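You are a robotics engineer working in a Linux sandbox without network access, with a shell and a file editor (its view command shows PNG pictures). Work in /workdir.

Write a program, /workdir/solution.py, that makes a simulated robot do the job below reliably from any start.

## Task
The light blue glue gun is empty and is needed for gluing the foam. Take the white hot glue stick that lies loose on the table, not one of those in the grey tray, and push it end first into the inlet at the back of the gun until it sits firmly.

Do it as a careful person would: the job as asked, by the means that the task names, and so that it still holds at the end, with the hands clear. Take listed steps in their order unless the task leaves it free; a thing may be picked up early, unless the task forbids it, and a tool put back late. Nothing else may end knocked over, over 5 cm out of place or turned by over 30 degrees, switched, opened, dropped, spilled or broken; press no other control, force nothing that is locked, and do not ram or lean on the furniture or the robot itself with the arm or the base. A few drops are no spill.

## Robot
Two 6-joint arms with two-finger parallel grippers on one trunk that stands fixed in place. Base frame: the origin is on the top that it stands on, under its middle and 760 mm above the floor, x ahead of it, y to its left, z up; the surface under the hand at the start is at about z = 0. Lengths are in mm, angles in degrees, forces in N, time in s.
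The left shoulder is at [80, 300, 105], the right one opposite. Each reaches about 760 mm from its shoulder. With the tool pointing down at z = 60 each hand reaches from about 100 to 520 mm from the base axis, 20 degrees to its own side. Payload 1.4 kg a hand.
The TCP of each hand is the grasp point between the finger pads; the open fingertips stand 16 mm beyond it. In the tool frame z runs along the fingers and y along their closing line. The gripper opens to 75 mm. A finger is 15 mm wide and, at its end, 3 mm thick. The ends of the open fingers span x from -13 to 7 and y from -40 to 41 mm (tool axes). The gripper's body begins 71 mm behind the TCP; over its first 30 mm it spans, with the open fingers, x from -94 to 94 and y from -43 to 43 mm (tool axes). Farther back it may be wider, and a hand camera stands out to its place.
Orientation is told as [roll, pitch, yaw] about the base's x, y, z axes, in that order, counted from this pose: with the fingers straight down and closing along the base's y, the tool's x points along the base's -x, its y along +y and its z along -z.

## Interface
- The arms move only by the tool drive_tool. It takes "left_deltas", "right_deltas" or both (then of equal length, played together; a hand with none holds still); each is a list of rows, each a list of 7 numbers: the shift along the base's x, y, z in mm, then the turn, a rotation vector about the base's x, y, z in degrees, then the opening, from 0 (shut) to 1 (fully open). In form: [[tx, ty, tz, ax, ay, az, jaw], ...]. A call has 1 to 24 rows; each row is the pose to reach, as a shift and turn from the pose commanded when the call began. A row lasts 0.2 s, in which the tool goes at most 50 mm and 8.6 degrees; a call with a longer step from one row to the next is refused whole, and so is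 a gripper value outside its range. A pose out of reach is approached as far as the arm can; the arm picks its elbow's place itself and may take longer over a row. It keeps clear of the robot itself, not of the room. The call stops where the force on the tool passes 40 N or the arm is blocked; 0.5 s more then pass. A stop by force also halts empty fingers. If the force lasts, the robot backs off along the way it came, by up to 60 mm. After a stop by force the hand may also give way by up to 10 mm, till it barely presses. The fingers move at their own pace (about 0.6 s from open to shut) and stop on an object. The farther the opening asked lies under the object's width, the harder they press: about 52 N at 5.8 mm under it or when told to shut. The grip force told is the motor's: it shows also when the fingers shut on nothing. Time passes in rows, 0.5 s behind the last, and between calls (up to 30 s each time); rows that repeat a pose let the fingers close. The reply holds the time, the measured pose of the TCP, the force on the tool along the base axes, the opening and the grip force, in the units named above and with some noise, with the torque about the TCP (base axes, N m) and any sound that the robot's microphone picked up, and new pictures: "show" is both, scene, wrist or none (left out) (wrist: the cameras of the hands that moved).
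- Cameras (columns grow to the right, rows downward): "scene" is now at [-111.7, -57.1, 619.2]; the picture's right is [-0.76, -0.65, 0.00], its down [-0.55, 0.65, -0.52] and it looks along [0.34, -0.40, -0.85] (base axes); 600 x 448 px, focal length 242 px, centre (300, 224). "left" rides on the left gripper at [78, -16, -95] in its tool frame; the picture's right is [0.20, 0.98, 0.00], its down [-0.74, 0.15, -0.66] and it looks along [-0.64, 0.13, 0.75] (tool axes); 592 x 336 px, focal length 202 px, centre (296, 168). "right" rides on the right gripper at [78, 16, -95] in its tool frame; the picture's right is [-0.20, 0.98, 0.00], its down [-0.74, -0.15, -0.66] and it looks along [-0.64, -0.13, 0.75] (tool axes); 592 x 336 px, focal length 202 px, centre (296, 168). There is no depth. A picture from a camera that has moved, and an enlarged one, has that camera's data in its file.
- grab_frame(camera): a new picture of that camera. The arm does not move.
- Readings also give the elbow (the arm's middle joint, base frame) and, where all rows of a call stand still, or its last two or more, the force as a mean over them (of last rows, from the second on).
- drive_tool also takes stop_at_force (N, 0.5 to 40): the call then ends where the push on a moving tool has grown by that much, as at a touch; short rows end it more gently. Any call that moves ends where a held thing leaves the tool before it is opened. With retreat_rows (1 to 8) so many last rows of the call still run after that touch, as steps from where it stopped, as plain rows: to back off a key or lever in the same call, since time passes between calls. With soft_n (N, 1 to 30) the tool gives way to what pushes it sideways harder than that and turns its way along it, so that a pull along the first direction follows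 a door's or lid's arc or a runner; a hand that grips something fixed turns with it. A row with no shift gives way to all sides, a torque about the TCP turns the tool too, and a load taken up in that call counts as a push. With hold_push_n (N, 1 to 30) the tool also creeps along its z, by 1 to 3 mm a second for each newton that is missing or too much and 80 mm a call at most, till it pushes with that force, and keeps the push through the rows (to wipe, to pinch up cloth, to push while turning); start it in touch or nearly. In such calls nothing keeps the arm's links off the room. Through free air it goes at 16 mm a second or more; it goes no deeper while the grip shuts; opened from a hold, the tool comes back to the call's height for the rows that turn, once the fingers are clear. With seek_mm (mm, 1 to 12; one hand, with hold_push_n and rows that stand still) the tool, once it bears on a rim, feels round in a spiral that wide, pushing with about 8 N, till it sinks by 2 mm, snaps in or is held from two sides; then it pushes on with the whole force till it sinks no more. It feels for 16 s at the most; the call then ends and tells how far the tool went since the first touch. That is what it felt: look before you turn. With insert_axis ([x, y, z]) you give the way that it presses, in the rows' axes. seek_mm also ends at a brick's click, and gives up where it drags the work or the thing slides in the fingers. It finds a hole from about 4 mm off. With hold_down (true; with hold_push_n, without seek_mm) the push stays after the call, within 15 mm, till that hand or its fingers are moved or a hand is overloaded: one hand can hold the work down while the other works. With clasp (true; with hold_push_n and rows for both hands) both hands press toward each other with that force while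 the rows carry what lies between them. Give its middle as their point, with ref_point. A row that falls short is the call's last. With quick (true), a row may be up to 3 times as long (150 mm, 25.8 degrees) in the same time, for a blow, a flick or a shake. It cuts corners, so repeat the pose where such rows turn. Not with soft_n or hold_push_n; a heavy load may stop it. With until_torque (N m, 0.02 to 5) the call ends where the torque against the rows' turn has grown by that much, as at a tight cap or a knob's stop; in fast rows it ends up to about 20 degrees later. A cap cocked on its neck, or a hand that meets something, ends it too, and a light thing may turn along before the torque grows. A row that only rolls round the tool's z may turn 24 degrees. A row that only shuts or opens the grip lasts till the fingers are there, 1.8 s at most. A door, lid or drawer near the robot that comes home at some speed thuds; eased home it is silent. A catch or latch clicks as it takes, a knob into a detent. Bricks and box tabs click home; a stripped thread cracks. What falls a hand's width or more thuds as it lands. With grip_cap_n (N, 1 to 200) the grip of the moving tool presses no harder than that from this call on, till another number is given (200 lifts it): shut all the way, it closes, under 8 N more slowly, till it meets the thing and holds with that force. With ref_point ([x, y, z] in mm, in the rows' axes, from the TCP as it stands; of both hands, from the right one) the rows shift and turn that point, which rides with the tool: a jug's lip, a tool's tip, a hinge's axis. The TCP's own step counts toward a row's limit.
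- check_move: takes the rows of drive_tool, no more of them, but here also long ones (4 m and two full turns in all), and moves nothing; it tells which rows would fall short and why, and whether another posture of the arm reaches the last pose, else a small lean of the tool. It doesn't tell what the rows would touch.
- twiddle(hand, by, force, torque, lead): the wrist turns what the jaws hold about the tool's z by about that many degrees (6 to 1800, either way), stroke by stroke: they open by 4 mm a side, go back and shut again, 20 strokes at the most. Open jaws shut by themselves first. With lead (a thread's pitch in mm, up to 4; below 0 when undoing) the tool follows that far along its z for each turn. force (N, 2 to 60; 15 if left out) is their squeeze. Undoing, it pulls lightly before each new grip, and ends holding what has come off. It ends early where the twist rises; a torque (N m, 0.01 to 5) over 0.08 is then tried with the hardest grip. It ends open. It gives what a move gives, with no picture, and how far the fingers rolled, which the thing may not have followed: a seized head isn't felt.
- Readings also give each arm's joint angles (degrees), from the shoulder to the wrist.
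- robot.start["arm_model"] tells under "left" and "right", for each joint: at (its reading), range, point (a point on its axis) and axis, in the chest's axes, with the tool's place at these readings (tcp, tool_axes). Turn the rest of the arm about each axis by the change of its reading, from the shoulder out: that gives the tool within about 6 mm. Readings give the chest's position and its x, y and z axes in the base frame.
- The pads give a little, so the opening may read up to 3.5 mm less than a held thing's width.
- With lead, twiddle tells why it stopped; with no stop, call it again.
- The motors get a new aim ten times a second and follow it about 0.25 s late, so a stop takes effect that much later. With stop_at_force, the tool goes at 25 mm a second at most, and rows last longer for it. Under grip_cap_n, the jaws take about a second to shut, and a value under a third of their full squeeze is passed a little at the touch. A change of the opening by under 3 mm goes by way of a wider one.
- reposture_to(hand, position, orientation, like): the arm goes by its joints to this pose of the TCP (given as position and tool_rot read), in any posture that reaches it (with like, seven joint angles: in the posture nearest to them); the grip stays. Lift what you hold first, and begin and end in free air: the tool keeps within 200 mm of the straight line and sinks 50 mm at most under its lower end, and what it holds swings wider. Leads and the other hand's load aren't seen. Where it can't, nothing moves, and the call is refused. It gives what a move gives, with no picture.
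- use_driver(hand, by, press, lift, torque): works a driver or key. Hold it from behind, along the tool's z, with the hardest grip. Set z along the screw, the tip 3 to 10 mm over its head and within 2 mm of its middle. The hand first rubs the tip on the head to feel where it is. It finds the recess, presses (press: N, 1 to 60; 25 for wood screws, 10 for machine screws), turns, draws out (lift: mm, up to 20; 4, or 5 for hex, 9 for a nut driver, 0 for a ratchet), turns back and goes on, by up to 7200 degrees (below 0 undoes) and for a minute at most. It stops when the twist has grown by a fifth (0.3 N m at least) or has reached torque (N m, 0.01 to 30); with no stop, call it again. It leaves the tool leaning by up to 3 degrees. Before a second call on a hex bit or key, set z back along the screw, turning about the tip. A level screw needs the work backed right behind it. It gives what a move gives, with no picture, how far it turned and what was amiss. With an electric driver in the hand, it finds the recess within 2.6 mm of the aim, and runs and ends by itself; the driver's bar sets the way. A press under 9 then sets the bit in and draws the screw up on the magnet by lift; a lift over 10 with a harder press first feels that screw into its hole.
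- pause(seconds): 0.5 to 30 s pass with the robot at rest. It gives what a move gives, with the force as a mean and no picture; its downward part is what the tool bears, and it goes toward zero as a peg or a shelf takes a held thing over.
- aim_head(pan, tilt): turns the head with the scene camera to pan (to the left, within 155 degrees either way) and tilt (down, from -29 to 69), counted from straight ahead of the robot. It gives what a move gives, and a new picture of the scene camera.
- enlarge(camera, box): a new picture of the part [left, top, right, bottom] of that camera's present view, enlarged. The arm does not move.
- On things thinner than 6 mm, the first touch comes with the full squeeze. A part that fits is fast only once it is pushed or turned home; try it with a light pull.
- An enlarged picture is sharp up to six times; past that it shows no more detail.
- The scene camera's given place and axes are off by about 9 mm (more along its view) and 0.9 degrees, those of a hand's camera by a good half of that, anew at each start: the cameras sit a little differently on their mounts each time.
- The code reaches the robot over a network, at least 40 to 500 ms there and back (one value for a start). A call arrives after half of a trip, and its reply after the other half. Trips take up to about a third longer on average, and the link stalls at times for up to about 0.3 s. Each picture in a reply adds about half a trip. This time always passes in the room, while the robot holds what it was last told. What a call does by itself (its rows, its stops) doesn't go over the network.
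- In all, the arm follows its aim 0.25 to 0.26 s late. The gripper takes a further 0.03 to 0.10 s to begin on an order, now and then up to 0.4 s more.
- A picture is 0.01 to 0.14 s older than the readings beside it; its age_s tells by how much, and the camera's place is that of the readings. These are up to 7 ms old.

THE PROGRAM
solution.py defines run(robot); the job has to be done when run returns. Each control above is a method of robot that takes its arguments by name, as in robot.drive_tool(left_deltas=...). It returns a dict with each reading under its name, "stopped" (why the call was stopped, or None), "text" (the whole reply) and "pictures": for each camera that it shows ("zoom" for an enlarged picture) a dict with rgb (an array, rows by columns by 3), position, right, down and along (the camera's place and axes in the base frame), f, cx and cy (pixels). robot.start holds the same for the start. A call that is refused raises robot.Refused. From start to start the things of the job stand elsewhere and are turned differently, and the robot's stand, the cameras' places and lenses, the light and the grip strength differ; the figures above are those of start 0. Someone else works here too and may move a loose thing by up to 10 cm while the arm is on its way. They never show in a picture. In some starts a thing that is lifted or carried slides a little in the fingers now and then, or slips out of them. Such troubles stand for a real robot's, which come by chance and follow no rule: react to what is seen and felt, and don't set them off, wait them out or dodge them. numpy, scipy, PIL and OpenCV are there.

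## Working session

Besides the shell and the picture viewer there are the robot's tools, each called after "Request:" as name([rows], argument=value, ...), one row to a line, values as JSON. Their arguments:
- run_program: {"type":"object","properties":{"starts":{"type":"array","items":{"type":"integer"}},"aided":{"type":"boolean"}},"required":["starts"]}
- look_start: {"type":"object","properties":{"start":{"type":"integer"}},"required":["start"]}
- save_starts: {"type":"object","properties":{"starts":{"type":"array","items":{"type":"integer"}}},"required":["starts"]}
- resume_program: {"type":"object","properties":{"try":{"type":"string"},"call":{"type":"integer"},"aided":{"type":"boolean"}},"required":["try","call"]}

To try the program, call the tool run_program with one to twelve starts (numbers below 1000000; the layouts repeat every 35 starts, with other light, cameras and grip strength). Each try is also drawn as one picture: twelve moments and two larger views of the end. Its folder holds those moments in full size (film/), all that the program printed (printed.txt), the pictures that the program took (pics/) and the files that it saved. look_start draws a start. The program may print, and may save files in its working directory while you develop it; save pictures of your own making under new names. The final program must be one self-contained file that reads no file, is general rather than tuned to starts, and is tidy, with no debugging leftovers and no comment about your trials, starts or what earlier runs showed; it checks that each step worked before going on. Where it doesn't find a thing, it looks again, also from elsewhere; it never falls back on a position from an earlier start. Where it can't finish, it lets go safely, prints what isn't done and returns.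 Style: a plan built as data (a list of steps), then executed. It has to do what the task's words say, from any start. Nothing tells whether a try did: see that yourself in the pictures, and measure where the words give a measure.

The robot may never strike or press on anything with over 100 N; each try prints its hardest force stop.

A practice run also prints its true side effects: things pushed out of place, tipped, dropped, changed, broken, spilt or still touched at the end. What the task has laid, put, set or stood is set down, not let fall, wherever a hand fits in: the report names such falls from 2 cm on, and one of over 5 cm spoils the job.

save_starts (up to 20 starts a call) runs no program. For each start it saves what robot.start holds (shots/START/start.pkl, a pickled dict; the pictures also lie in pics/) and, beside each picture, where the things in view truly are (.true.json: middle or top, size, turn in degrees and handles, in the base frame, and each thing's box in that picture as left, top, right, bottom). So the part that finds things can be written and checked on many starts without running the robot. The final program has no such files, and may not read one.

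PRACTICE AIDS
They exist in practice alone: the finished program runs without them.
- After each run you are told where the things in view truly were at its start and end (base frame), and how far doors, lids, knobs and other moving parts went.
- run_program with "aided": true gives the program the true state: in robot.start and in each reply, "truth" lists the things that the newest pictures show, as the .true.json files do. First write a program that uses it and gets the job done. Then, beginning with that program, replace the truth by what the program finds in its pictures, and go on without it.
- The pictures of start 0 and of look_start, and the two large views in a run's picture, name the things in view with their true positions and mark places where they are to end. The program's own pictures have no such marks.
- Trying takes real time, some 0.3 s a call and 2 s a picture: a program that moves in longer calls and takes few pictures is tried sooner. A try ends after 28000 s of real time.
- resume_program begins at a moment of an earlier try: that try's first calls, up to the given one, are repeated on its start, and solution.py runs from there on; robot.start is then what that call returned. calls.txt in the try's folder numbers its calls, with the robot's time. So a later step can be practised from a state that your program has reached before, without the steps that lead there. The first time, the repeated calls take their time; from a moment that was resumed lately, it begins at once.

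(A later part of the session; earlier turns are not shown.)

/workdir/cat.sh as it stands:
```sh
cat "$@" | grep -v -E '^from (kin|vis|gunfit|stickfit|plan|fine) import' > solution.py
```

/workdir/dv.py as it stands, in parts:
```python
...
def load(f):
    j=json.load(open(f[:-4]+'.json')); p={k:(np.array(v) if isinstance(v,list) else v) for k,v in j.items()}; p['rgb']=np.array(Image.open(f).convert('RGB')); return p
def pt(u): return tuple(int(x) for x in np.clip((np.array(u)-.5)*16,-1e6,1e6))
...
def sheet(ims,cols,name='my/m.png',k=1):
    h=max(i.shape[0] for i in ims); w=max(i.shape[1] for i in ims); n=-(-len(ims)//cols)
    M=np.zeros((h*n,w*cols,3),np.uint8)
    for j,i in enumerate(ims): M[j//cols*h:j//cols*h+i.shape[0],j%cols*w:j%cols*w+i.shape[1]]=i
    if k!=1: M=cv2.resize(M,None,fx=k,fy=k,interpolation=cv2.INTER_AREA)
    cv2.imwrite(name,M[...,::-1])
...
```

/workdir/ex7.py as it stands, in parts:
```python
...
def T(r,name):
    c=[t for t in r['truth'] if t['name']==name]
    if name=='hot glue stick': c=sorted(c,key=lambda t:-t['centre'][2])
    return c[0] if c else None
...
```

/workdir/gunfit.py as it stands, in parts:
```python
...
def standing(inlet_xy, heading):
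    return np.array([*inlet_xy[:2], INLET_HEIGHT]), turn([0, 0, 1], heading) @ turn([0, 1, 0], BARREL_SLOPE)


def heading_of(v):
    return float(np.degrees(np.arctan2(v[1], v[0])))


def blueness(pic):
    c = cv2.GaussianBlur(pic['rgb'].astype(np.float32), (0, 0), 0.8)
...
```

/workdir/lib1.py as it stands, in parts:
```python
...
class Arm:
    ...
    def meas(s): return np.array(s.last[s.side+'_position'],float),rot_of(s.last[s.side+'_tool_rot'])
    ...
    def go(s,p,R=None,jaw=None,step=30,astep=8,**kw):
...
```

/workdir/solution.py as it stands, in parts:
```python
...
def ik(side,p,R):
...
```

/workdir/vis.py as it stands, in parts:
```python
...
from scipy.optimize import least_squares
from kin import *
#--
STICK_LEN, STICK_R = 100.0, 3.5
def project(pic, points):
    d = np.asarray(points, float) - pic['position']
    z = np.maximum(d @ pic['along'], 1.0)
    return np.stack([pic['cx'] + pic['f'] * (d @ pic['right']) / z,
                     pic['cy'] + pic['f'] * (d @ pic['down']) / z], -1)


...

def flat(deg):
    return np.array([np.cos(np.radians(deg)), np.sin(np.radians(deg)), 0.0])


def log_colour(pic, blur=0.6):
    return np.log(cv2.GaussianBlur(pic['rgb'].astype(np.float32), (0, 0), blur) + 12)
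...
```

View /workdir/my/m.png

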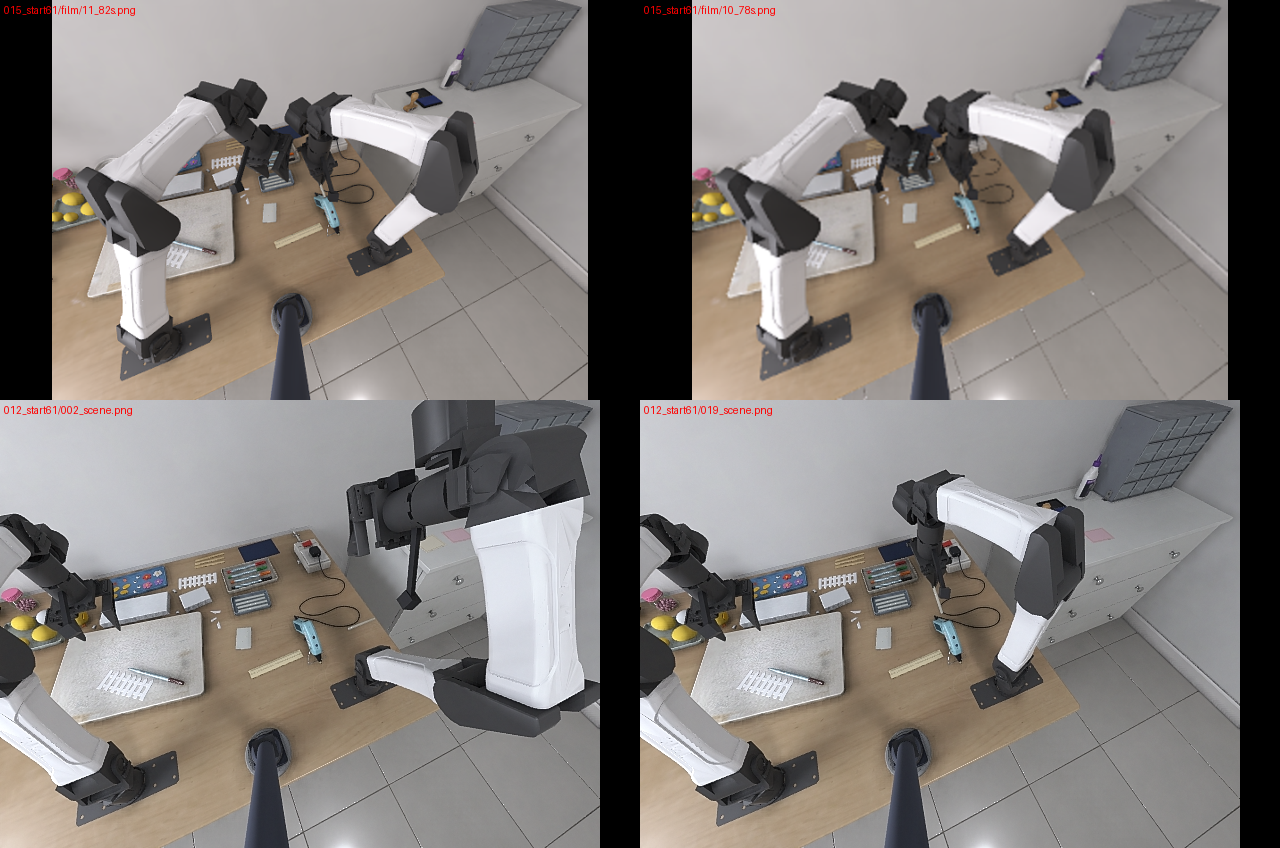

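```bash
cd /workdir && cp kin.py kin_old.py && cat > kin.py <<'E'
import cv2
import numpy as np
from scipy import ndimage as ndi
from scipy.spatial.transform import Rotation as Rot

# ---------------------------------------------------------------- geometry
# A pose is (position, axes); the columns of axes are the frame's x, y and z.
X, Y, Z = np.eye(3)


def unit(v):
    v = np.asarray(v, float)
    return v / np.maximum(np.linalg.norm(v, axis=-1, keepdims=True), 1e-9)


def turn(axis, degrees):
    return Rot.from_rotvec(np.multiply.outer(degrees, unit(axis)), degrees=True).as_matrix()


def turn_between(a, b):
    """The rotation vector, in degrees, that takes the axes a to the axes b."""
    return Rot.from_matrix(b @ a.T).as_rotvec(degrees=True)


def flat(degrees):
    return np.array([np.cos(np.radians(degrees)), np.sin(np.radians(degrees)), 0.0])


def heading_of(v):
    return float(np.degrees(np.arctan2(v[1], v[0])))


def place(pose, points):
    return pose[0] + np.asarray(points, float) @ pose[1].T


def within(pose, points):
    return (np.asarray(points, float) - pose[0]) @ pose[1]


def shifted(pose, by):
    """The pose moved along its own axes."""
    return pose[0] + pose[1] @ np.asarray(by, float), pose[1]


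# ---------------------------------------------------------------- the arms' kinematics
# Joints: swing, shoulder, elbow, wrist pitch, wrist yaw, roll.
UPPER_ARM, FOREARM, FOREARM_BEND, WRIST, HAND, CRANK = 264.0, 252.3, np.radians(13.77), 73.8, 166.6, 43.8
LOWEST, HIGHEST = np.array([-140, -88, 2, -88, -88, -118.0]), np.array([140, 118, 175, 88, 88, 118.0])
STIFFNESS = np.array([80, 80, 80, 20, 20, 20.0])  # N m per radian
BASE = {'left': np.array([60, 300, 105.0]), 'right': np.array([60, -300, 105.0])}
OTHER = {'left': 'right', 'right': 'left'}
PARKED = np.array([0, -35, 80, 85, 0, 0.0])


def forward(side, q):
    """Tool position, tool axes and the places of shoulder, elbow and the two wrist joints."""
    a = np.radians(q)[..., None]
    out = np.cos(a[..., 0, :]) * X + np.sin(a[..., 0, :]) * Y
    lean = lambda t: np.sin(t) * out + np.cos(t) * Z
    pitch = a[..., 1, :] + a[..., 2, :] + a[..., 3, :]
    shoulder = BASE[side] + 20 * out
    elbow = shoulder + UPPER_ARM * lean(a[..., 1, :])
    wrist = elbow + FOREARM * lean(a[..., 1, :] + a[..., 2, :] - FOREARM_BEND)
    knuckle = wrist + WRIST * lean(pitch)
    z = np.cos(a[..., 4, :]) * lean(pitch) + np.sin(a[..., 4, :]) * np.cross(Z, out)
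    x = lean(pitch + np.pi / 2)
    x = np.cos(a[..., 5, :]) * x + np.sin(a[..., 5, :]) * np.cross(z, x)
    return knuckle + HAND * z + CRANK * x, np.stack([x, np.cross(z, x), z], -1), (shoulder, elbow, wrist, knuckle)


def inverse(side, position, axes):
    """Joint angles for a tool pose, and how many degrees they stay from their limits (below 0: out of reach)."""
    x, z = axes[..., 0], axes[..., 2]
    knuckle = position - HAND * z - CRANK * x - BASE[side]
    radius, out = np.hypot(knuckle[..., 0], knuckle[..., 1]), unit(knuckle * [1, 1, 0])
    yaw = np.arcsin(np.clip((z * np.cross(Z, out)).sum(-1), -1, 1))
    pitch = np.arctan2((z * out).sum(-1), z[..., 2]) % (2 * np.pi)
    r, h = radius - 20 - WRIST * np.sin(pitch), knuckle[..., 2] - WRIST * np.cos(pitch)
    stretch = (r * r + h * h - UPPER_ARM ** 2 - FOREARM ** 2) / (2 * UPPER_ARM * FOREARM)
    fold = np.arccos(np.clip(stretch, -1, 1))
    shoulder = np.arctan2(r, h) - np.arctan2(FOREARM * np.sin(fold), UPPER_ARM + FOREARM * np.cos(fold))
    level = np.cos(pitch)[..., None] * out - np.sin(pitch)[..., None] * Z
    roll = np.arctan2((x * np.cross(z, level)).sum(-1), (x * level).sum(-1))
    q = np.degrees(np.stack([np.arctan2(out[..., 1], out[..., 0]), shoulder, fold + FOREARM_BEND,
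                             pitch - shoulder - fold - FOREARM_BEND, yaw, roll], -1))
    margin = np.minimum(q - LOWEST, HIGHEST - q).min(-1)
    margin = np.minimum(margin, np.where(stretch < 1, np.degrees(fold) / 2 - 6, -100 * (stretch - 1) - 6))
    return q, np.minimum(margin, (radius - 70) / 3)


def jacobian(side, q, point):
    """Metres that a point of the tool moves for each radian of each joint."""
    position, axes, _ = forward(side, q + np.vstack([np.zeros(6), 0.01 * np.eye(6)]))
    at = position + axes @ point
    return (at[1:] - at[0]).T / 1000 / np.radians(0.01)
E
python3 - <<'E'
import re
v=open('vis.py').read()
v='from kin import *\n'+v[v.index('#--')+4:]
v=v.replace('''def flat(deg):
    return np.array([np.cos(np.radians(deg)), np.sin(np.radians(deg)), 0.0])


''','')
open('vis.py','w').write(v)
g=open('gunfit.py').read().replace('#--\n','').replace('''def heading_of(v):
    return float(np.degrees(np.arctan2(v[1], v[0])))


''','')
open('gunfit.py','w').write(g)
f=open('fine.py').read().replace('#--\n',''); open('fine.py','w').write(f)
E
cat > plan.py <<'E'
from fine import *
# ---------------------------------------------------------------- choosing poses and ways
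CAMERA_AT = {'left': np.array([78, -16, -95.0]), 'right': np.array([78, 16, -95.0])}
PUSH_FACE = np.array([6, 0, -20.0])  # on the front edges of the shut fingers
FREE_DEPTH = 28.0  # this far the stick slides in with no force
NOTHING = np.zeros((0, 4))
GUN_BODY = np.array([(x, 0, 2, 20) for x in range(14, 90, 14)] + [(20 - k * 3, 0, -30 - k * 15, 20) for k in range(5)])
GUN_PARTS = np.array([(104, 0, 0, 12), (121, 0, 0, 8), (50, 0, -30, 12), (56, 0, -48, 12), (-18, 0, -92, 12),
                      (104, 22, -20, 10), (104, -22, -20, 10), (122, 32, -27, 10), (122, -32, -27, 10)])
FINGER_BALLS = 24


def balls_at(pose, balls):
    return np.column_stack([place(pose, balls[:, :3]), balls[:, 3]])


def stick_balls(tip, way):
    return np.array([(*(tip - k * way), 6) for k in np.linspace(4, STICK_LEN - 4, 8)])


def hand_balls(side, gap):
    """Spheres (x, y, z, radius) that fill the hand, in the tool frame; the fingers come first."""
    fingers = [(x, s * (gap / 2 + y), z, r) for s in (1, -1)
               for z, y, r, xs in ((9, 2, 7, (-2,)), (-5, 4, 9, (-3, -15)), (-20, 8, 11, (-5, -22, -38)),
                                   (-38, 12, 14, (-8, -30, -52)), (-55, 16, 16, (-10, -42, -75))) for x in xs]
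    palm = [(x, y, -82, 21) for x in (-12, -45, -78) for y in (-26, 0, 26)]
    camera = CAMERA_AT[side]
    return np.array(fingers + palm + [(-44, 0, -108, 34), (-44, 0, -135, 34), (5, 0, -110, 16),
                                      (40, camera[1] / 2, -108, 14), (80, camera[1], -105, 26)])


def arm_balls(side, q, gap, load=NOTHING):
    """Spheres that fill hand, load and arm at these joint angles; the last five are the upper arm and its foot."""
    position, axes, (shoulder, elbow, wrist, knuckle) = forward(side, q)
    hand = np.vstack([hand_balls(side, gap), load])
    links = [(knuckle, 40), ((wrist + knuckle) / 2, 38)]
    links += [(wrist + (elbow - wrist) * k, 42 + 16 * k) for k in np.linspace(0, 1, 6)]
    links += [(elbow + (shoulder - elbow) * k, 42) for k in (0.25, 0.5, 0.75, 1)] + [(0 * shoulder + BASE[side] - 60 * Z, 50)]
    centres = np.concatenate([position[..., None, :] + hand[:, :3] @ np.swapaxes(axes, -1, -2),
                              np.stack([c for c, _ in links], -2)], -2)
    radii = np.append(hand[:, 3], [r for _, r in links])
    return np.concatenate([centres, np.broadcast_to(radii[:, None], centres.shape[:-1] + (1,))], -1)


def room_between(a, b):
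    """The least distance between two sets of spheres."""
    p, q = a[..., :3], b[..., :3]
    square = (p * p).sum(-1)[..., :, None] + (q * q).sum(-1)[..., None, :] - 2 * p @ np.swapaxes(q, -1, -2)
    return (np.sqrt(np.maximum(square, 0)) - a[..., :, None, 3] - b[..., None, :, 3]).min((-1, -2), initial=500)


def room_around(balls, things, floor=10):
    """How far an arm stays from the table, the mast, the sides of the work space, itself and other things."""
    x, y, z, r = np.moveaxis(balls[..., :-2, :], -1, 0)
    mast = np.hypot(x + 0.15 * z, y) - np.where(z - r < 50, 48, 25) - r
    sides = np.maximum(500 - np.abs(y), z - 190) - r
    own = room_between(balls[..., :-13, :], balls[..., -5:, :])
    return np.minimum(np.minimum.reduce([z - r - floor, mast, sides, 700 - x - r]).min(-1),
                      np.minimum(own, room_between(balls, things)))


def view_past(balls, eye, points):
    """For each point, how far the line of sight to it passes from the spheres."""
    way, length = unit(points - eye), np.linalg.norm(points - eye, axis=-1)
    d = balls[..., None, :, :3] - eye
    along = np.clip((d * way[:, None]).sum(-1), 0, length[:, None])
    return (np.linalg.norm(d - along[..., None] * way[:, None], axis=-1) - balls[..., None, :, 3]).min(-1)


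def short_of(value, enough):
    """A cost that is nil where the value is ample and grows steeply as it runs out."""
    lack = np.maximum(0, 1 - value / enough)
    return lack ** 2 + 5 * np.maximum(0, lack - 0.9)


def pose_cost(side, poses, gap, things, load=NOTHING, floor=10):
    """The cost of candidate pose sequences (arrays of positions and axes), and the arm's spheres for each pose."""
    cost, filled = 0, []
    for pose in poses:
        q, margin = inverse(side, *pose)
        filled.append(arm_balls(side, q, gap, load))
        cost = np.maximum(cost, 3 * short_of(margin, 12) + 3 * short_of(room_around(filled[-1], things, floor), 25))
    return cost, filled


def along_bore(gun, point, way, rolls, x):
    """Tool poses that put a point of the tool at x on the gun's axis, with a way of the tool along the axis."""
    side = unit(np.cross(Z, way))
    axes = gun[1] @ turn(X, np.asarray(rolls) + 180.0) @ np.stack([way, side, np.cross(way, side)])
    return place(gun, x * X) - axes @ point, axes


def angle_about_bore(gun, eyes):
    at = within(gun, eyes)
    return np.degrees(np.arctan2(at[..., 1], at[..., 2]))


def choose_feeding(side, gun, tip, way, head):
    """The roll about the gun's axis with which this hand best feeds the stick in: (cost, roll)."""
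    rolls = np.arange(-110, 111, 5.0)
    far, near, deep = (along_bore(gun, tip, way, rolls, x) for x in (-35, -5, FREE_DEPTH))
    cost, filled = pose_cost(side, [far, near, deep, shifted(deep, -45 * Z)], 8, balls_at(gun, GUN_BODY[2:]))
    sight = view_past(filled[1], head, place(gun, [[-35, 0, 0], [-15, 0, 0], [5, 0, 0], [40, 0, 0]]))
    apart = np.abs(angle_about_bore(gun, near[0] + near[1] @ CAMERA_AT[side]) - angle_about_bore(gun, head))
    cost = cost + 0.5 * np.clip(1 - sight / 10, 0, 1.5).mean(-1) + 0.4 * short_of(apart + 5, 50) + 0.3 * (rolls / 90) ** 2
    return cost.min(), rolls[cost.argmin()]


def choose_view(side, target, things, wish, distances=(200, 260, 330)):
    """A pose from which this hand's camera looks down at the target; wish(eyes, q) adds the caller's cost."""
    grid = np.meshgrid(np.arange(0, 360, 15.0), [38, 50, 62, 75.0], np.arange(0, 360, 30.0), distances)
    bearing, height, roll, distance = (g.ravel() for g in grid)
    aim = turn(Z, bearing) @ turn(Y, 90 + height) @ turn(Z, roll)
    axes, eyes = aim @ turn(Y, 16.0), target - aim[..., 2] * distance[:, None]
    position = eyes - axes @ CAMERA_AT[side]
    q, margin = inverse(side, position, axes)
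    keep = margin > 3
    if not keep.any():
        return None
    q, eyes, balls = q[keep], eyes[keep], arm_balls(side, q[keep], 75)
    sight = unit(target - eyes)
    d = things[:, :3] - eyes[:, None]
    along = np.clip((d * sight[:, None]).sum(-1), 0, distance[keep, None] - 70)
    hidden = (np.linalg.norm(d - along[..., None] * sight[:, None], axis=-1) - things[:, 3]).min(-1, initial=500)
    cost = (short_of(margin[keep], 10) + 5 * short_of(room_around(balls, things, 40), 40) + short_of(hidden + 10, 45)
            + distance[keep] / 600 + wish(eyes, q))
    return position[keep][cost.argmin()], axes[keep][cost.argmin()]


def holding_pose(gun, x, lean, facing):
    """A pinch across the barrel's upper half, x from the inlet, the fingers leaning about the gun's y."""
    axes = gun[1] @ turn(Y, 180.0 - np.asarray(lean)) @ turn(Z, facing)
    return place(gun, np.multiply.outer(x, X) + 3 * Z) - 4 * axes[..., 2], axes


def pushing_pose(gun, roll, x):
    return along_bore(gun, PUSH_FACE, X, roll, x)


def choose_team(gun):
    """Which hand holds the gun and how, and with which roll the other pushes: (cost, holder, hold, roll)."""
    holds = [g.ravel() for g in np.meshgrid([45, 58, 70.0], np.arange(-45, 61, 7.5), [0, 180.0])]
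    rolls, tail = np.arange(-110, 111, 5.0), FREE_DEPTH - STICK_LEN
    body, parts = balls_at(gun, GUN_BODY), balls_at(gun, GUN_PARTS)
    best = []
    for holder in BASE:
        grip = holding_pose(gun, *holds)
        hold_cost, held = pose_cost(holder, [grip, shifted(grip, -60 * Z)], 45, parts, floor=-5)
        hold_cost += 3 * short_of(room_between(held[0][:, FINGER_BALLS:], body), 15) + 0.2 * ((holds[1] - 15) / 50) ** 2
        push_cost, pushed = pose_cost(OTHER[holder], [pushing_pose(gun, rolls, x) for x in (tail + 30, tail - 30)], 0, body)
        i, j = np.argsort(hold_cost)[:30], np.argsort(push_cost)[:20]
        apart = np.minimum(*(room_between(h[i][:, None], pushed[0][j][None]) for h in held))
        cost = hold_cost[i][:, None] + (push_cost + 0.2 * (rolls / 90) ** 2)[j] + 3 * short_of(apart, 40)
        a, b = np.unravel_index(cost.argmin(), cost.shape)
        best.append((cost[a, b], holder, tuple(h[i[a]] for h in holds), rolls[j[b]]))
    return min(best, key=lambda b: b[0])


def find_way(side, start, goal, gap, things, load=NOTHING):
    """Joint angles from start to goal, straight or by one or two detours, that keep clear of things; None if none."""
    def spaced(*corners):
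        legs = [np.linspace(a, b, int(np.abs((b - a) * [1, 1, 1, 0.6, 0.5, 0.3]).max() / 2.5) + 2)[1:]
                for a, b in zip(corners, corners[1:])]
        return np.vstack(legs)

    def spare(path):
        position, axes, _ = forward(side, np.vstack([start, path]))
        balls = arm_balls(side, path, gap, load)
        from_ends = np.linalg.norm(balls[:, None, :, :3] - ends[..., :3], axis=-1).max(-1)
        needed = np.minimum(25, (at_ends - 3 + 0.15 * from_ends).min(-1))
        reach = inverse(side, position, axes)[1]
        return min((room_around(balls, things, 20) - needed).min(), reach.min() - min(reach[0], reach[-1], 1) + 0.01)

    ends = arm_balls(side, np.array([start, goal]), gap, load)
    at_ends, chance = room_around(ends, things, 20), np.random.default_rng(0)
    routes = [(start, goal), (start, PARKED, goal)]
    for spread in np.linspace(4, 40, 150):
        bend = chance.normal(size=6) * spread - [0, spread / 2, spread / 2, 0, 0, 0]
        shares = [chance.uniform(0, 1)] if len(routes) % 2 else [0.1, 0.9]
        routes.append((start, *[np.clip(start + k * (goal - start) + bend, LOWEST + 4, HIGHEST - 4) for k in shares], goal))
    for path in sorted((spaced(*route) for route in routes), key=len):
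        if spare(path) >= 0:
            return path
    return None
E
cat > t.py <<'E'
from plan import *
import pickle,time
L=pickle.load(open('my/layouts.pkl','rb')); head=np.array([-87,-31,624.])
a=22; way=np.array([np.cos(np.radians(a)),0,np.sin(np.radians(a))]); tip=np.array([-2,0,12])+68*way
for k,v in sorted(L.items(),key=lambda t:t[1]['yaw']%360):
    g=standing(v['ring'],v['yaw']); t=time.time()
    c,roll=choose_feeding('right',g,tip,way,head); P=along_bore(g,tip,way,roll,-5); q,m=inverse('right',*P)
    c2,h,hold,r2=choose_team(g)
    qh,mh=inverse(h,*holding_pose(g,*hold)); qp,mp=inverse(OTHER[h],*pushing_pose(g,r2,-50))
    print(k,v['ring'].round(),v['yaw'],'feed %.1f'%c,roll,'m%.0f'%m,'ang',angle_about_bore(g,np.array([place(P,CAMERA_AT['right']),head])).round(),'| %.1f'%c2,h,np.array(hold),r2,'m %.0f %.0f apart %.0f'%(mh,mp,room_between(arm_balls(h,qh,27),arm_balls(OTHER[h],qp,0))),'%.1fs'%(time.time()-t))
E
python3 t.py
```

```text
13 [ 267. -214.] 10.0 feed 72.9 -65.0 m-23 ang [58. 45.] | 3.1 right [70. 30.  0.] -95.0 m 20 21 apart 8 0.3s
19 [ 206. -203.] 10.0 feed 59.4 -30.0 m-19 ang [23. 39.] | 2.8 right [70.  22.5  0. ] -90.0 m 17 25 apart 22 0.1s
17 [ 326. -182.] 53.0 feed 68.9 40.0 m-24 ang [-47.  50.] | 6.4 right [70. 30.  0.] -95.0 m 15 30 apart 8 0.2s
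12 [ 286. -134.] 55.0 feed 73.7 65.0 m-26 ang [-72.  46.] | 5.9 right [70. 30.  0.] -95.0 m 15 22 apart 8 0.2s
29 [ 270. -198.] 58.0 feed 55.3 30.0 m-18 ang [-37.  44.] | 3.1 right [58. 30.  0.] -95.0 m 19 32 apart 2 0.1s
1 [ 267. -212.] 62.0 feed 43.0 15.0 m-12 ang [-22.  43.] | 5.4 right [45. 30.  0.] -85.0 m 19 29 apart -6 0.1s
16 [ 300. -269.] 63.0 feed 1.7 -40.0 m16 ang [33. 45.] | 4.8 left [ 70.  -22.5 180. ] -70.0 m 16 11 apart 14 0.1s
18 [ 283. -209.] 64.0 feed 39.2 15.0 m-11 ang [-22.  44.] | 5.2 right [45. 30.  0.] -85.0 m 19 28 apart -6 0.1s
0 [ 276. -208.] 68.0 feed 33.0 10.0 m-8 ang [-17.  42.] | 7.2 right [45. 30.  0.] -80.0 m 19 27 apart -10 0.1s
24 [ 341. -153.] 71.0 feed 0.3 -75.0 m20 ang [68. 47.] | 1.4 left [ 70.  -22.5 180. ] -80.0 m 31 12 apart 25 0.1s
4 [ 337. -206.] 73.0 feed 0.4 -65.0 m17 ang [58. 45.] | 2.2 left [ 70.  -22.5 180. ] -75.0 m 28 8 apart 19 0.1s
7 [ 224. -179.] 73.0 feed 43.8 20.0 m-14 ang [-27.  37.] | 9.8 right [45. 30.  0.] -85.0 m 20 19 apart -12 0.1s
3 [ 353. -137.] 82.0 feed 0.3 -70.0 m24 ang [63. 45.] | 1.5 left [ 70.  -22.5 180. ] -80.0 m 39 9 apart 25 0.1s
33 [ 319. -265.] 83.0 feed 0.1 -15.0 m19 ang [ 8. 39.] | 3.6 left [ 70.  -22.5 180. ] -70.0 m 30 6 apart 14 0.1s
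6 [ 277. -130.] 84.0 feed 8.5 -65.0 m12 ang [58. 39.] | 3.3 left [ 70.  -22.5 180. ] -70.0 m 48 11 apart 14 0.2s
21 [247. -96.] 90.0 feed 28.8 -65.0 m13 ang [58. 36.] | 3.2 left [ 70.  -22.5 180. ] -75.0 m 37 10 apart 19 0.1s
31 [ 254. -100.] 93.0 feed 5.6 -60.0 m15 ang [53. 35.] | 3.6 left [ 70.  -22.5 180. ] -70.0 m 37 17 apart 14 0.1s
11 [ 307. -256.] 175.0 feed 0.0 -30.0 m20 ang [ 23. -16.] | 0.9 right [ 45.   0. 180.] 100.0 m 28 21 apart 32 0.1s
9 [ 224. -194.] 178.0 feed 0.0 -30.0 m24 ang [ 23. -14.] | 0.8 right [ 70.    7.5 180. ] 100.0 m 19 16 apart 31 0.1s
22 [ 297. -192.] 178.0 feed 0.0 -30.0 m25 ang [ 23. -13.] | 0.5 right [ 70. -15. 180.] 105.0 m 20 13 apart 42 0.1s
25 [ 375. -185.] 178.0 feed 0.1 -35.0 m21 ang [ 28. -11.] | 0.5 right [ 70.  -22.5 180. ] 100.0 m 18 24 apart 41 0.1s
20 [ 337. -166.] -179.0 feed 0.0 -35.0 m24 ang [ 28. -12.] | 0.5 right [ 70. -15. 180.] 105.0 m 23 12 apart 42 0.1s
26 [ 260. -200.] 182.0 feed 0.0 -30.0 m23 ang [ 23. -16.] | 0.7 right [ 70.   0. 180.] 105.0 m 18 11 apart 36 0.1s
23 [ 358. -195.] -177.0 feed 0.0 -30.0 m19 ang [ 23. -15.] | 0.5 right [ 70. -15. 180.] 105.0 m 20 20 apart 42 0.1s
34 [ 282. -184.] -168.0 feed 0.0 -25.0 m21 ang [ 18. -20.] | 0.9 right [ 45.   0. 180.] 100.0 m 28 16 apart 32 0.1s
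27 [327. -94.] -134.0 feed 0.5 5.0 m16 ang [-12. -31.] | 0.9 right [ 58.  -22.5 180. ] 95.0 m 15 12 apart 35 0.2s
2 [ 287. -152.] -126.0 feed 0.0 -5.0 m17 ang [ -2. -37.] | 1.0 right [ 70.    7.5 180. ] 95.0 m 34 13 apart 28 0.2s
10 [ 313. -144.] -116.0 feed 0.0 0.0 m17 ang [ -7. -41.] | 0.6 right [ 70.  -22.5 180. ] 95.0 m 22 13 apart 37 0.1s
8 [ 290. -135.] -113.0 feed 0.0 0.0 m18 ang [ -7. -40.] | 0.7 right [ 70.  -22.5 180. ] 95.0 m 20 11 apart 37 0.1s
14 [ 331. -259.] -107.0 feed 0.0 5.0 m19 ang [-12. -51.] | 0.5 right [58. 15.  0.] 105.0 m 30 10 apart 43 0.1s
28 [ 292. -168.] -97.0 feed 0.0 5.0 m20 ang [-12. -46.] | 0.7 right [58.   7.5  0. ] 95.0 m 31 11 apart 39 0.2s
15 [ 337. -211.] -94.0 feed 0.0 5.0 m18 ang [-12. -52.] | 0.6 right [58.   7.5  0. ] 95.0 m 29 19 apart 39 0.1s
30 [ 283. -224.] -93.0 feed 0.0 10.0 m22 ang [-17. -49.] | 0.6 right [58.   7.5  0. ] 95.0 m 26 14 apart 39 0.1s
32 [ 216. -185.] -90.0 feed 0.1 5.0 m19 ang [-12. -42.] | 6.5 right [70. 15.  0.] 90.0 m 25 -1 apart 38 0.1s
5 [ 298. -271.] -89.0 feed 0.0 10.0 m19 ang [-17. -53.] | 0.7 right [70.  22.5  0. ] 95.0 m 25 11 apart 32 0.1s
```

```bash
cd /workdir && python3 - <<'E'
s=open('plan.py').read()
s=s.replace('''def along_bore(gun, point, way, rolls, x):
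    """Tool poses that put a point of the tool at x on the gun's axis, with a way of the tool along the axis."""
    side = unit(np.cross(Z, way))
    axes = gun[1] @ turn(X, np.asarray(rolls) + 180.0) @ np.stack([way, side, np.cross(way, side)])
    return place(gun, x * X) - axes @ point, axes
''','''def slanted(degrees):
    """A way in the plane of the finger pads: 0 is the tool's x, 90 its z, 180 its -x."""
    return turn(-Y, degrees) @ X


def along_bore(gun, point, way, roll, x):
    """Tool poses that put a point of the tool at x on the gun's axis, with a way of the tool along the axis."""
    side = unit(np.cross(np.cross(way, Y), way)) * np.where(way[..., :1] < 0, -1, 1)
    axes = gun[1] @ turn(X, np.asarray(roll) + 180.0) @ np.stack([way, side, np.cross(way, side)], -2)
    return place(gun, x * X) - axes @ point, axes
''')
s=s.replace('''def pushing_pose(gun, roll, x):
    return along_bore(gun, PUSH_FACE, X, roll, x)
''','''def pushing_pose(gun, slant, roll, x):
    return along_bore(gun, 2 * Z - 2 * X, slanted(slant), roll, x)
''')
s=s.replace("rolls, tail = np.arange(-110, 111, 5.0), FREE_DEPTH - STICK_LEN","pushes, tail = [g.ravel() for g in np.meshgrid(np.arange(-10, 191, 20.0), np.arange(-180, 180, 10.0))], FREE_DEPTH - STICK_LEN")
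s=s.replace("[pushing_pose(gun, rolls, x) for x in (tail + 30, tail - 30)], 0, body)","[pushing_pose(gun, *pushes, tail + 45), shifted(pushing_pose(gun, *pushes, tail + 20), -50 * Z)], 20, body)")
s=s.replace("(push_cost + 0.2 * (rolls / 90) ** 2)[j]","push_cost[j]").replace("i, j = np.argsort(hold_cost)[:30], np.argsort(push_cost)[:20]","push_cost += 0.3 * np.cos(np.radians(pushes[0])) ** 2\n        i, j = np.argsort(hold_cost)[:30], np.argsort(push_cost)[:60]").replace("rolls[j[b]]))","tuple(p[j[b]] for p in pushes)))")
open('plan.py','w').write(s)
E
cat > t.py <<'E'
from plan import *
import pickle,time
L=pickle.load(open('my/layouts.pkl','rb')); head=np.array([-87,-31,624.])
for k,v in sorted(L.items(),key=lambda t:t[1]['yaw']%360):
    g=standing(v['ring'],v['yaw']); t=time.time(); s=''
    for a in(22,180,155):
        way=slanted(a); tip=np.array([-2,0,12])+68*way
        c,roll=choose_feeding('right',g,tip,way,head); P=along_bore(g,tip,way,roll,-5); q,m=inverse('right',*P); s+='%5.1f %4.0f m%3.0f,'%(c,roll,m)
    c2,h,hold,r2=choose_team(g)
    qh,mh=inverse(h,*holding_pose(g,*hold)); qp,mp=inverse(OTHER[h],*pushing_pose(g,*r2,-40))
    print('%2d'%k,v['ring'].round(),v['yaw'],s,'| %.1f'%c2,h,np.array(hold),np.array(r2),'m %.0f %.0f apart %.0f'%(mh,mp,room_between(arm_balls(h,qh,27),arm_balls(OTHER[h],qp,0))))
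E
python3 t.py
```

```text
13 [ 267. -214.] 10.0  72.9  -65 m-23, 48.4   40 m-13, 12.2   30 m  1, | 3.9 right [70. 30.  0.] [  30. -110.] m 20 37 apart 15
19 [ 206. -203.] 10.0  59.4  -30 m-19, 35.8   30 m -9, 16.1   15 m -1, | 3.6 right [70.  22.5  0. ] [ 10. -90.] m 17 33 apart 25
17 [ 326. -182.] 53.0  68.9   40 m-24, 27.4  -65 m -1,  0.4  -90 m 14, | 2.8 left [ 45.  -22.5   0. ] [130. -40.] m 13 43 apart 54
12 [ 286. -134.] 55.0  73.7   65 m-26, 48.2  -60 m-11,  1.6  -70 m 16, | 1.3 left [ 70. -15. 180.] [130. -90.] m 26 17 apart 58
29 [ 270. -198.] 58.0  55.3   30 m-18, 26.0  -50 m -3,  1.6  -50 m 14, | 1.2 left [ 70.   0. 180.] [ 70. -20.] m 16 18 apart 52
 1 [ 267. -212.] 62.0  43.0   15 m-12, 19.2  -50 m  1,  1.3  -50 m 16, | 1.2 left [ 70.  -22.5 180. ] [ 50. -30.] m 29 16 apart 57
16 [ 300. -269.] 63.0   1.7  -40 m 16,  1.8  -50 m 21,  0.8  -50 m 20, | 1.2 left [ 70.  -22.5 180. ] [ 50. -10.] m 16 22 apart 55
18 [ 283. -209.] 64.0  39.2   15 m-11, 12.6  -55 m  7,  0.8  -65 m 22, | 1.2 left [ 70.   0. 180.] [70.  0.] m 16 20 apart 53
 0 [ 276. -208.] 68.0  33.0   10 m -8, 10.8  -50 m  7,  0.8  -65 m 17, | 1.2 left [ 70.  -22.5 180. ] [ 50. -10.] m 33 15 apart 55
24 [ 341. -153.] 71.0   0.3  -75 m 20,  1.0  -65 m 18,  0.3  -80 m 16, | 1.1 left [ 70.   -7.5 180. ] [ 30. -70.] m 25 23 apart 53
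 4 [ 337. -206.] 73.0   0.4  -65 m 17,  1.0  -60 m 22,  0.5  -75 m 13, | 1.1 left [ 70.   -7.5 180. ] [ 30. -70.] m 19 19 apart 53
 7 [ 224. -179.] 73.0  43.8   20 m-14, 25.4  -40 m -3,  2.9  -40 m  9, | 1.3 left [ 70. -15. 180.] [110. -20.] m 41 14 apart 48
 3 [ 353. -137.] 82.0   0.3  -70 m 24,  1.0  -80 m 13,  0.3  -80 m 12, | 1.0 left [ 70. -15. 180.] [ 10. -80.] m 35 10 apart 52
33 [ 319. -265.] 83.0   0.1  -15 m 19,  0.9  -55 m 19,  0.5  -15 m 19, | 1.1 left [ 70.   -7.5 180. ] [ 30. -70.] m 18 20 apart 53
 6 [ 277. -130.] 84.0   8.5  -65 m 12,  1.7  -65 m 19,  0.3  -70 m 23, | 1.2 left [ 70.  -22.5 180. ] [ 30. -60.] m 48 21 apart 49
21 [247. -96.] 90.0  28.8  -65 m 13,  3.3  -60 m 16,  0.2  -75 m 21, | 1.2 left [ 70.  -22.5 180. ] [ 30. -60.] m 37 20 apart 49
31 [ 254. -100.] 93.0   5.6  -60 m 15,  1.4  -60 m 23,  0.2  -70 m 22, | 1.2 left [ 70.  -22.5 180. ] [ 30. -60.] m 37 22 apart 49
11 [ 307. -256.] 175.0   0.0  -30 m 20,  8.2   45 m  8, 20.9   35 m -6, | 1.4 right [ 58.   0. 180.] [ 10. 110.] m 25 16 apart 42
 9 [ 224. -194.] 178.0   0.0  -30 m 24,  3.3   20 m  9, 16.2   20 m -1, | 1.6 right [ 70.    7.5 180. ] [ 30. 100.] m 19 19 apart 36
22 [ 297. -192.] 178.0   0.0  -30 m 25,  3.4   35 m  7, 15.1  -65 m -4, | 0.9 right [ 70.   -7.5 180. ] [ 10. 100.] m 24 26 apart 57
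25 [ 375. -185.] 178.0   0.1  -35 m 21, 13.3   40 m -0, 22.6  -70 m -2, | 0.9 right [ 70.   -7.5 180. ] [ 10. 100.] m 31 20 apart 57
20 [ 337. -166.] -179.0   0.0  -35 m 24,  6.9   40 m  6, 17.4  -70 m -1, | 0.9 right [ 70.   -7.5 180. ] [ 10. 100.] m 28 24 apart 57
26 [ 260. -200.] 182.0   0.0  -30 m 23,  7.3   35 m 10, 15.4  -60 m -4, | 1.1 right [ 70.   0. 180.] [ 30. 110.] m 18 12 apart 47
23 [ 358. -195.] -177.0   0.0  -30 m 19, 11.9   45 m  1, 24.0  -60 m -9, | 0.9 right [ 70.   -7.5 180. ] [ 10. 100.] m 26 27 apart 57
34 [ 282. -184.] -168.0   0.0  -25 m 21,  8.8   45 m  8, 19.9  -60 m -0, | 1.3 right [ 58.   0. 180.] [ 30. 120.] m 25 12 apart 41
27 [327. -94.] -134.0   0.5    5 m 16, 10.1  -55 m  2, 26.2   55 m -9, | 1.0 right [ 70.   -7.5 180. ] [10. 90.] m 27 29 apart 52
 2 [ 287. -152.] -126.0   0.0   -5 m 17,  4.1  -40 m  5, 18.9   65 m -0, | 1.3 right [ 70.    7.5 180. ] [ 30. 120.] m 34 14 apart 36
10 [ 313. -144.] -116.0   0.0    0 m 17,  5.2  -30 m  4, 14.4   75 m  0, | 0.9 right [ 70.   -7.5 180. ] [ 10. 100.] m 31 13 apart 57
 8 [ 290. -135.] -113.0   0.0    0 m 18,  5.7  -30 m  4, 16.7   70 m -5, | 0.9 right [ 70. -15. 180.] [10. 80.] m 24 41 apart 52
14 [ 331. -259.] -107.0   0.0    5 m 19,  0.1    0 m 17,  1.9   -5 m  9, | 0.9 right [58. 15.  0.] [10. 90.] m 30 39 apart 51
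28 [ 292. -168.] -97.0   0.0    5 m 20,  0.7  -10 m 13,  6.7  -10 m  3, | 0.9 right [ 70.   -7.5 180. ] [ 10. 100.] m 34 15 apart 57
15 [ 337. -211.] -94.0   0.0    5 m 18,  0.1    0 m 21,  1.2    0 m  9, | 0.9 right [58. 15.  0.] [10. 90.] m 29 28 apart 51
30 [ 283. -224.] -93.0   0.0   10 m 22,  0.2    5 m 22,  1.4    0 m 10, | 0.9 right [58. 15.  0.] [ 10. 100.] m 26 21 apart 46
32 [ 216. -185.] -90.0   0.1    5 m 19,  1.6   -5 m 17,  8.2  -10 m  5, | 1.3 right [70. 15.  0.] [30. 90.] m 25 32 apart 51
 5 [ 298. -271.] -89.0   0.0   10 m 19,  0.5   15 m 26,  0.2   10 m 18, | 1.1 right [58.  22.5  0. ] [ 10. 100.] m 24 21 apart 37
```

```bash
cd /workdir
cat > ex8.py <<'E'
def run(robot):
    A=Arm(robot,'right'); A.jaw=0; A.p=np.array([341,-190.5,169.8]); log=[]
    ax=np.array([-.808,-.042,-.588]); p0=A.p-ax*10; rng=np.random.default_rng(0)
    def rec(tag):
        r=A.last; log.append((tag,A.p,A.R,*A.meas(),r.get('right_mean force',r['right_wrist_force']),r['right_moment'],r['right_joint angles']))
    for step,tag in((1,'slow'),(8,'fast'),(0.25,'creep')):
        for k in range(4):
            A.go(p0-ax*8,quiet=True,hold=2); rec('back')
            for j in range(4): A.go(p0+ax*4*j,step=max(step,.5) if j==0 else step,quiet=True,hold=2); rec(tag+str(j))
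    for j in range(8): A.go(A.p,quiet=True,hold=2); rec('still')
    for j in range(16): A.go(A.p+[0,0,.3],quiet=True,hold=2); rec('tiny')
    pickle.dump(log,open('log.pkl','wb'))
E
sh cat.sh kin_old.py lib1.py ex8.py
```

```text
(no output)
```

Request:
resume_program(try="012_start61", call=18)

```text
start 61: the program ran to its end; ended at 204 s after 84 calls; force stops 0; side effects: glue stick is still touched; picture: runs/017_start61/film.png
truly, at the start (base frame, mm): hot glue stick middle [240.0, -391.0, 3.0], turned -178.0 degrees; glue gun inlet top [227.0, -201.0, 69.0], turned 30.0 degrees; bamboo board middle [361.0, 284.0, 8.0], turned -97.0 degrees; card fence middle [300.0, 300.0, 16.0], turned -126.0 degrees; felt pen middle [301.0, 237.0, 21.0], turned -37.0 degrees; long foam slab middle [565.0, 270.0, 11.0], turned -96.0 degrees; foam crumb middle [545.0, 398.0, 3.0], turned -25.0 degrees; pen cap middle [254.0, 174.0, 22.0], turned -37.0 degrees; foam crumb middle [508.0, 152.0, 3.0], turned -75.0 degrees; craft chick middle [581.0, 436.0, 38.0], turned -104.0 degrees; small foam block middle [538.0, 85.0, 11.0], turned -81.0 degrees; card offcut middle [438.0, 45.0, 0.0], turned -70.0 degrees; foam egg middle [552.0, 515.0, 27.0], turned -160.0 degrees; card offcut middle [410.0, 36.0, 0.0], turned 0.0 degrees; foam wing middle [660.0, 346.0, 5.0], turned -110.0 degrees; foam wing middle [667.0, 311.0, 5.0], turned 75.0 degrees
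truly, at the end (base frame, mm): hot glue stick middle [323.0, -195.0, 134.0], turned 63.0 degrees; glue gun inlet top [227.0, -201.0, 69.0], turned 30.0 degrees; bamboo board middle [361.0, 284.0, 8.0], turned -97.0 degrees; glue gun middle [245.0, -200.0, 53.0], turned -177.0 degrees; card fence middle [300.0, 300.0, 16.0], turned -126.0 degrees; felt pen middle [301.0, 237.0, 21.0], turned -37.0 degrees; glue gun trigger middle [237.0, -200.0, 29.0], turned to -0.0 degrees (shut 0.0, open 24.0); long foam slab middle [565.0, 270.0, 11.0], turned -96.0 degrees; glue gun cord middle [358.0, -328.0, 6.0]; hot glue stick middle [430.0, -85.0, 7.0], turned -5.0 degrees; foam crumb middle [545.0, 398.0, 3.0], turned -25.0 degrees; hot glue stick middle [446.0, -87.0, 7.0], turned -4.0 degrees; pen cap middle [254.0, 174.0, 22.0], turned -37.0 degrees; foam crumb middle [508.0, 152.0, 3.0], turned -75.0 degrees; wire stand middle [182.0, -203.0, 9.0], turned to -0.0 degrees (shut 0.0, open 125.0); glue stick tray middle [455.0, -85.0, 8.0], turned -94.0 degrees
truly, parts that move: glue gun trigger turns from 0 (shut) to 24 (open) degrees: -0 at the start, -0 to -0 on the way, -0 at the end; wire stand turns from 0 (shut) to 125 (open) degrees: -0 at the start, -0 to -0 on the way, -0 at the end
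```

```bash
cd /workdir && cat > t.py <<'E'
from kin_old import *
import pickle
log=pickle.load(open('runs/017_start61/log.pkl','rb'))
G=turn([0,0,1],-177)@turn([0,1,0],36); D=[];T=[]
for i,(tag,p,R,mp,mR,F,M,qq) in enumerate(log):
    e=(mp+mR@[78,0,41]-p-R@[78,0,41])@G; qm=ik('right',mp,mR)[0]; dq=ik('right',p,R)[0]-qm
    tau=-jacobian('right',qm,np.zeros(3)).T@np.r_[np.array(F)/1000,M]; D.append(dq);T.append(tau)
    if i<15 or 20<=i<30 or 40<=i<50 or 60<=i<64 or i>=68: print(tag.ljust(6),e.round(1),dq.round(2))
D=np.radians(D);T=np.array(T)
print([np.polyfit(D[:,j],T[:,j],1).round(2).tolist() for j in range(6)],[np.corrcoef(D[:,j],T[:,j])[0,1].round(2) for j in range(6)])
E
python3 t.py
```

```text
back   [-0.8 -0.1  0.3] [ 0.06  0.49 -0.3   0.34  0.03 -0.18]
slow0  [ 1.6  1.1 -0.6] [ 0.25  0.28 -0.66  0.33 -0.16  0.14]
slow1  [ 1.4  1.  -0.5] [ 0.28  0.26 -0.58  0.32 -0.29  0.27]
slow2  [ 1.1  0.9 -0.7] [ 0.28  0.18 -0.51  0.33 -0.32  0.36]
slow3  [ 1.5  1.1 -0.4] [ 0.29  0.29 -0.61  0.32 -0.32  0.38]
back   [ 1.  -2.  -0.7] [-0.07  0.65 -0.93  0.76 -0.2  -0.5 ]
slow0  [ 1.9 -0.5 -1.8] [ 0.17  0.2  -0.84  0.62 -0.28 -0.13]
slow1  [ 1.9  0.4 -1.1] [ 0.29  0.32 -0.83  0.51 -0.31 -0.01]
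slow2  [ 1.7  0.4 -0.1] [ 0.21  0.36 -0.65  0.31 -0.37  0.21]
slow3  [ 1.5  0.5 -1.2] [ 0.28  0.22 -0.67  0.48 -0.39  0.27]
back   [ 0.5 -1.4 -2.5] [ 0.09  0.55 -1.08  1.13 -0.21 -0.34]
slow0  [ 1.4  0.1 -1.3] [ 0.26  0.2  -0.67  0.47 -0.31 -0.04]
slow1  [ 1.2  1.  -1.3] [ 0.44  0.22 -0.68  0.48 -0.35  0.14]
slow2  [ 0.6  0.6 -1.9] [ 0.39 -0.   -0.46  0.49 -0.39  0.28]
slow3  [ 0.7  0.1 -1.2] [ 0.27 -0.08 -0.28  0.31 -0.44  0.35]
back   [-1.1 -0.3 -2.6] [ 0.38  0.19 -0.49  0.83 -0.32 -0.07]
fast0  [-0.4  0.5 -1.6] [ 0.41 -0.17 -0.09  0.28 -0.37  0.2 ]
fast1  [-0.1  1.2 -1.1] [ 0.49 -0.01 -0.21  0.25 -0.42  0.38]
fast2  [ 0.2  1.7 -1.6] [ 0.58  0.03 -0.37  0.4  -0.46  0.56]
fast3  [ 1.3  1.1 -1.7] [ 0.42  0.18 -0.7   0.56 -0.42  0.41]
back   [-0.2  0.3 -2.9] [ 0.47  0.39 -0.9   1.04 -0.34  0.02]
fast0  [ 1.4  1.1 -1.9] [ 0.45  0.19 -0.78  0.61 -0.38  0.24]
fast1  [ 1.2  1.8 -2.7] [ 0.59  0.13 -0.84  0.76 -0.44  0.48]
fast2  [ 1.7  1.4 -2.4] [ 0.49  0.09 -0.83  0.69 -0.5   0.56]
fast3  [ 0.8  1.2 -2.7] [ 0.5  -0.11 -0.53  0.6  -0.5   0.58]
back   [ 0.6  0.  -4. ] [ 0.39  0.54 -1.35  1.43 -0.29 -0.05]
creep0 [ 0.9  1.  -1.7] [ 0.45  0.12 -0.59  0.49 -0.38  0.24]
creep1 [ 1.6  1.8 -1.7] [ 0.57  0.3  -0.88  0.62 -0.41  0.36]
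creep2 [ 1.6  1.  -2.2] [ 0.41  0.07 -0.76  0.64 -0.48  0.49]
creep3 [ 1.7  1.2 -1.2] [ 0.42  0.44 -0.91  0.65 -0.51  0.52]
back   [ 0.8  0.6 -2.2] [ 0.44  0.67 -1.2   1.07 -0.33 -0.01]
creep0 [ 0.6  0.8 -2.4] [ 0.44 -0.03 -0.52  0.58 -0.4   0.33]
creep1 [ 1.8  1.5 -1.8] [ 0.5   0.19 -0.82  0.59 -0.48  0.48]
creep2 [ 1.2  1.6 -2.5] [ 0.57  0.03 -0.71  0.64 -0.49  0.54]
creep3 [ 0.1  0.8 -2.1] [ 0.51 -0.18 -0.28  0.45 -0.6   0.59]
still  [ 0.6  1.3 -3. ] [ 0.63 -0.13 -0.55  0.69 -0.6   0.61]
still  [ 0.6  1.3 -3. ] [ 0.63 -0.13 -0.55  0.69 -0.6   0.61]
still  [ 0.6  1.3 -3. ] [ 0.63 -0.13 -0.55  0.69 -0.6   0.61]
still  [ 0.7  1.3 -3. ] [ 0.63 -0.11 -0.57  0.69 -0.6   0.6 ]
tiny   [ 0.8  1.1 -3.2] [ 0.55 -0.02 -0.7   0.82 -0.58  0.63]
tiny   [ 0.6  1.3 -2.9] [ 0.58  0.09 -0.74  0.83 -0.53  0.57]
tiny   [ 0.8  1.  -2.6] [ 0.54  0.29 -0.88  0.9  -0.58  0.55]
tiny   [ 1.1  1.  -2.7] [ 0.53  0.32 -0.99  0.97 -0.58  0.54]
tiny   [ 0.   0.4 -2.9] [ 0.43  0.28 -0.8   1.01 -0.49  0.46]
tiny   [ 0.   0.4 -3.1] [ 0.44  0.27 -0.83  1.06 -0.49  0.47]
tiny   [ 0.2  0.4 -3.4] [ 0.44  0.28 -0.92  1.13 -0.49  0.47]
tiny   [ 0.8  0.8 -2.9] [ 0.49  0.35 -1.    1.05 -0.53  0.51]
tiny   [ 0.7  1.4 -3.4] [ 0.64  0.34 -1.06  1.13 -0.55  0.56]
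tiny   [ 0.8  1.5 -3.8] [ 0.67  0.34 -1.16  1.22 -0.55  0.58]
tiny   [ 0.5  1.5 -3.4] [ 0.67  0.31 -1.    1.1  -0.55  0.59]
tiny   [ 0.7  1.  -3.1] [ 0.56  0.34 -1.02  1.07 -0.52  0.48]
tiny   [ 0.7  1.  -3.3] [ 0.56  0.33 -1.05  1.12 -0.53  0.48]
tiny   [ 1.   0.9 -3.2] [ 0.51  0.38 -1.1   1.13 -0.54  0.53]
tiny   [ 1.2  0.8 -3.4] [ 0.49  0.38 -1.17  1.19 -0.53  0.51]
tiny   [ 1.3  0.8 -3.7] [ 0.47  0.48 -1.33  1.35 -0.5   0.5 ]
[[10.97, -0.04], [-40.79, 0.17], [93.09, 1.63], [-85.5, 1.45], [-15.89, -0.08], [3.78, -0.02]] [np.float64(0.25), np.float64(-0.54), np.float64(0.5), np.float64(-0.75), np.float64(-0.47), np.float64(0.52)]
```

```bash
cd /workdir
cat > t.py <<'E'
from dv import *
ims=[]
for n,side in((0,'left'),(0,'right'),(9,'right'),(14,'right'),(20,'left'),(27,'right')):
    s=pickle.load(open(f'shots/{n}/start.pkl','rb')); p=s['pictures'][side]
    p={k:(np.array(v) if k!='f' else v) for k,v in p.items()}
    T=(np.array(s[side+'_position']),Rot.from_euler('xyz',s[side+'_tool_rot'],degrees=True).as_matrix()@np.diag([-1,1,-1.]))
    k=3; im=cv2.resize(p['rgb'][90:220,196:396],None,fx=k,fy=k,interpolation=cv2.INTER_CUBIC)
    for P in[(4,39,16),(4,-39,16),(6,37.5,-10),(6,-37.5,-10),(6,37.5,-40),(6,-37.5,-40)]:
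        cv2.circle(im,pt((project(p,place(T,P))-[196,90])*k),40,(255,0,0),-1,cv2.LINE_AA,4)
    print(within(T,p['position']).round(1),p['f'])
    ims.append(im)
sheet(ims,3)
E
python3 t.py
```

```text
[ 76.9 -17.2 -95.2] 201.5
[ 78.3  16.1 -97.4] 201.5
[ 78.3  16.5 -96.7] 201.5
[ 77.3  15.6 -97.1] 201.5
[ 78.7 -16.7 -95.3] 201.5
[ 78.2  15.8 -96.7] 201.5
```

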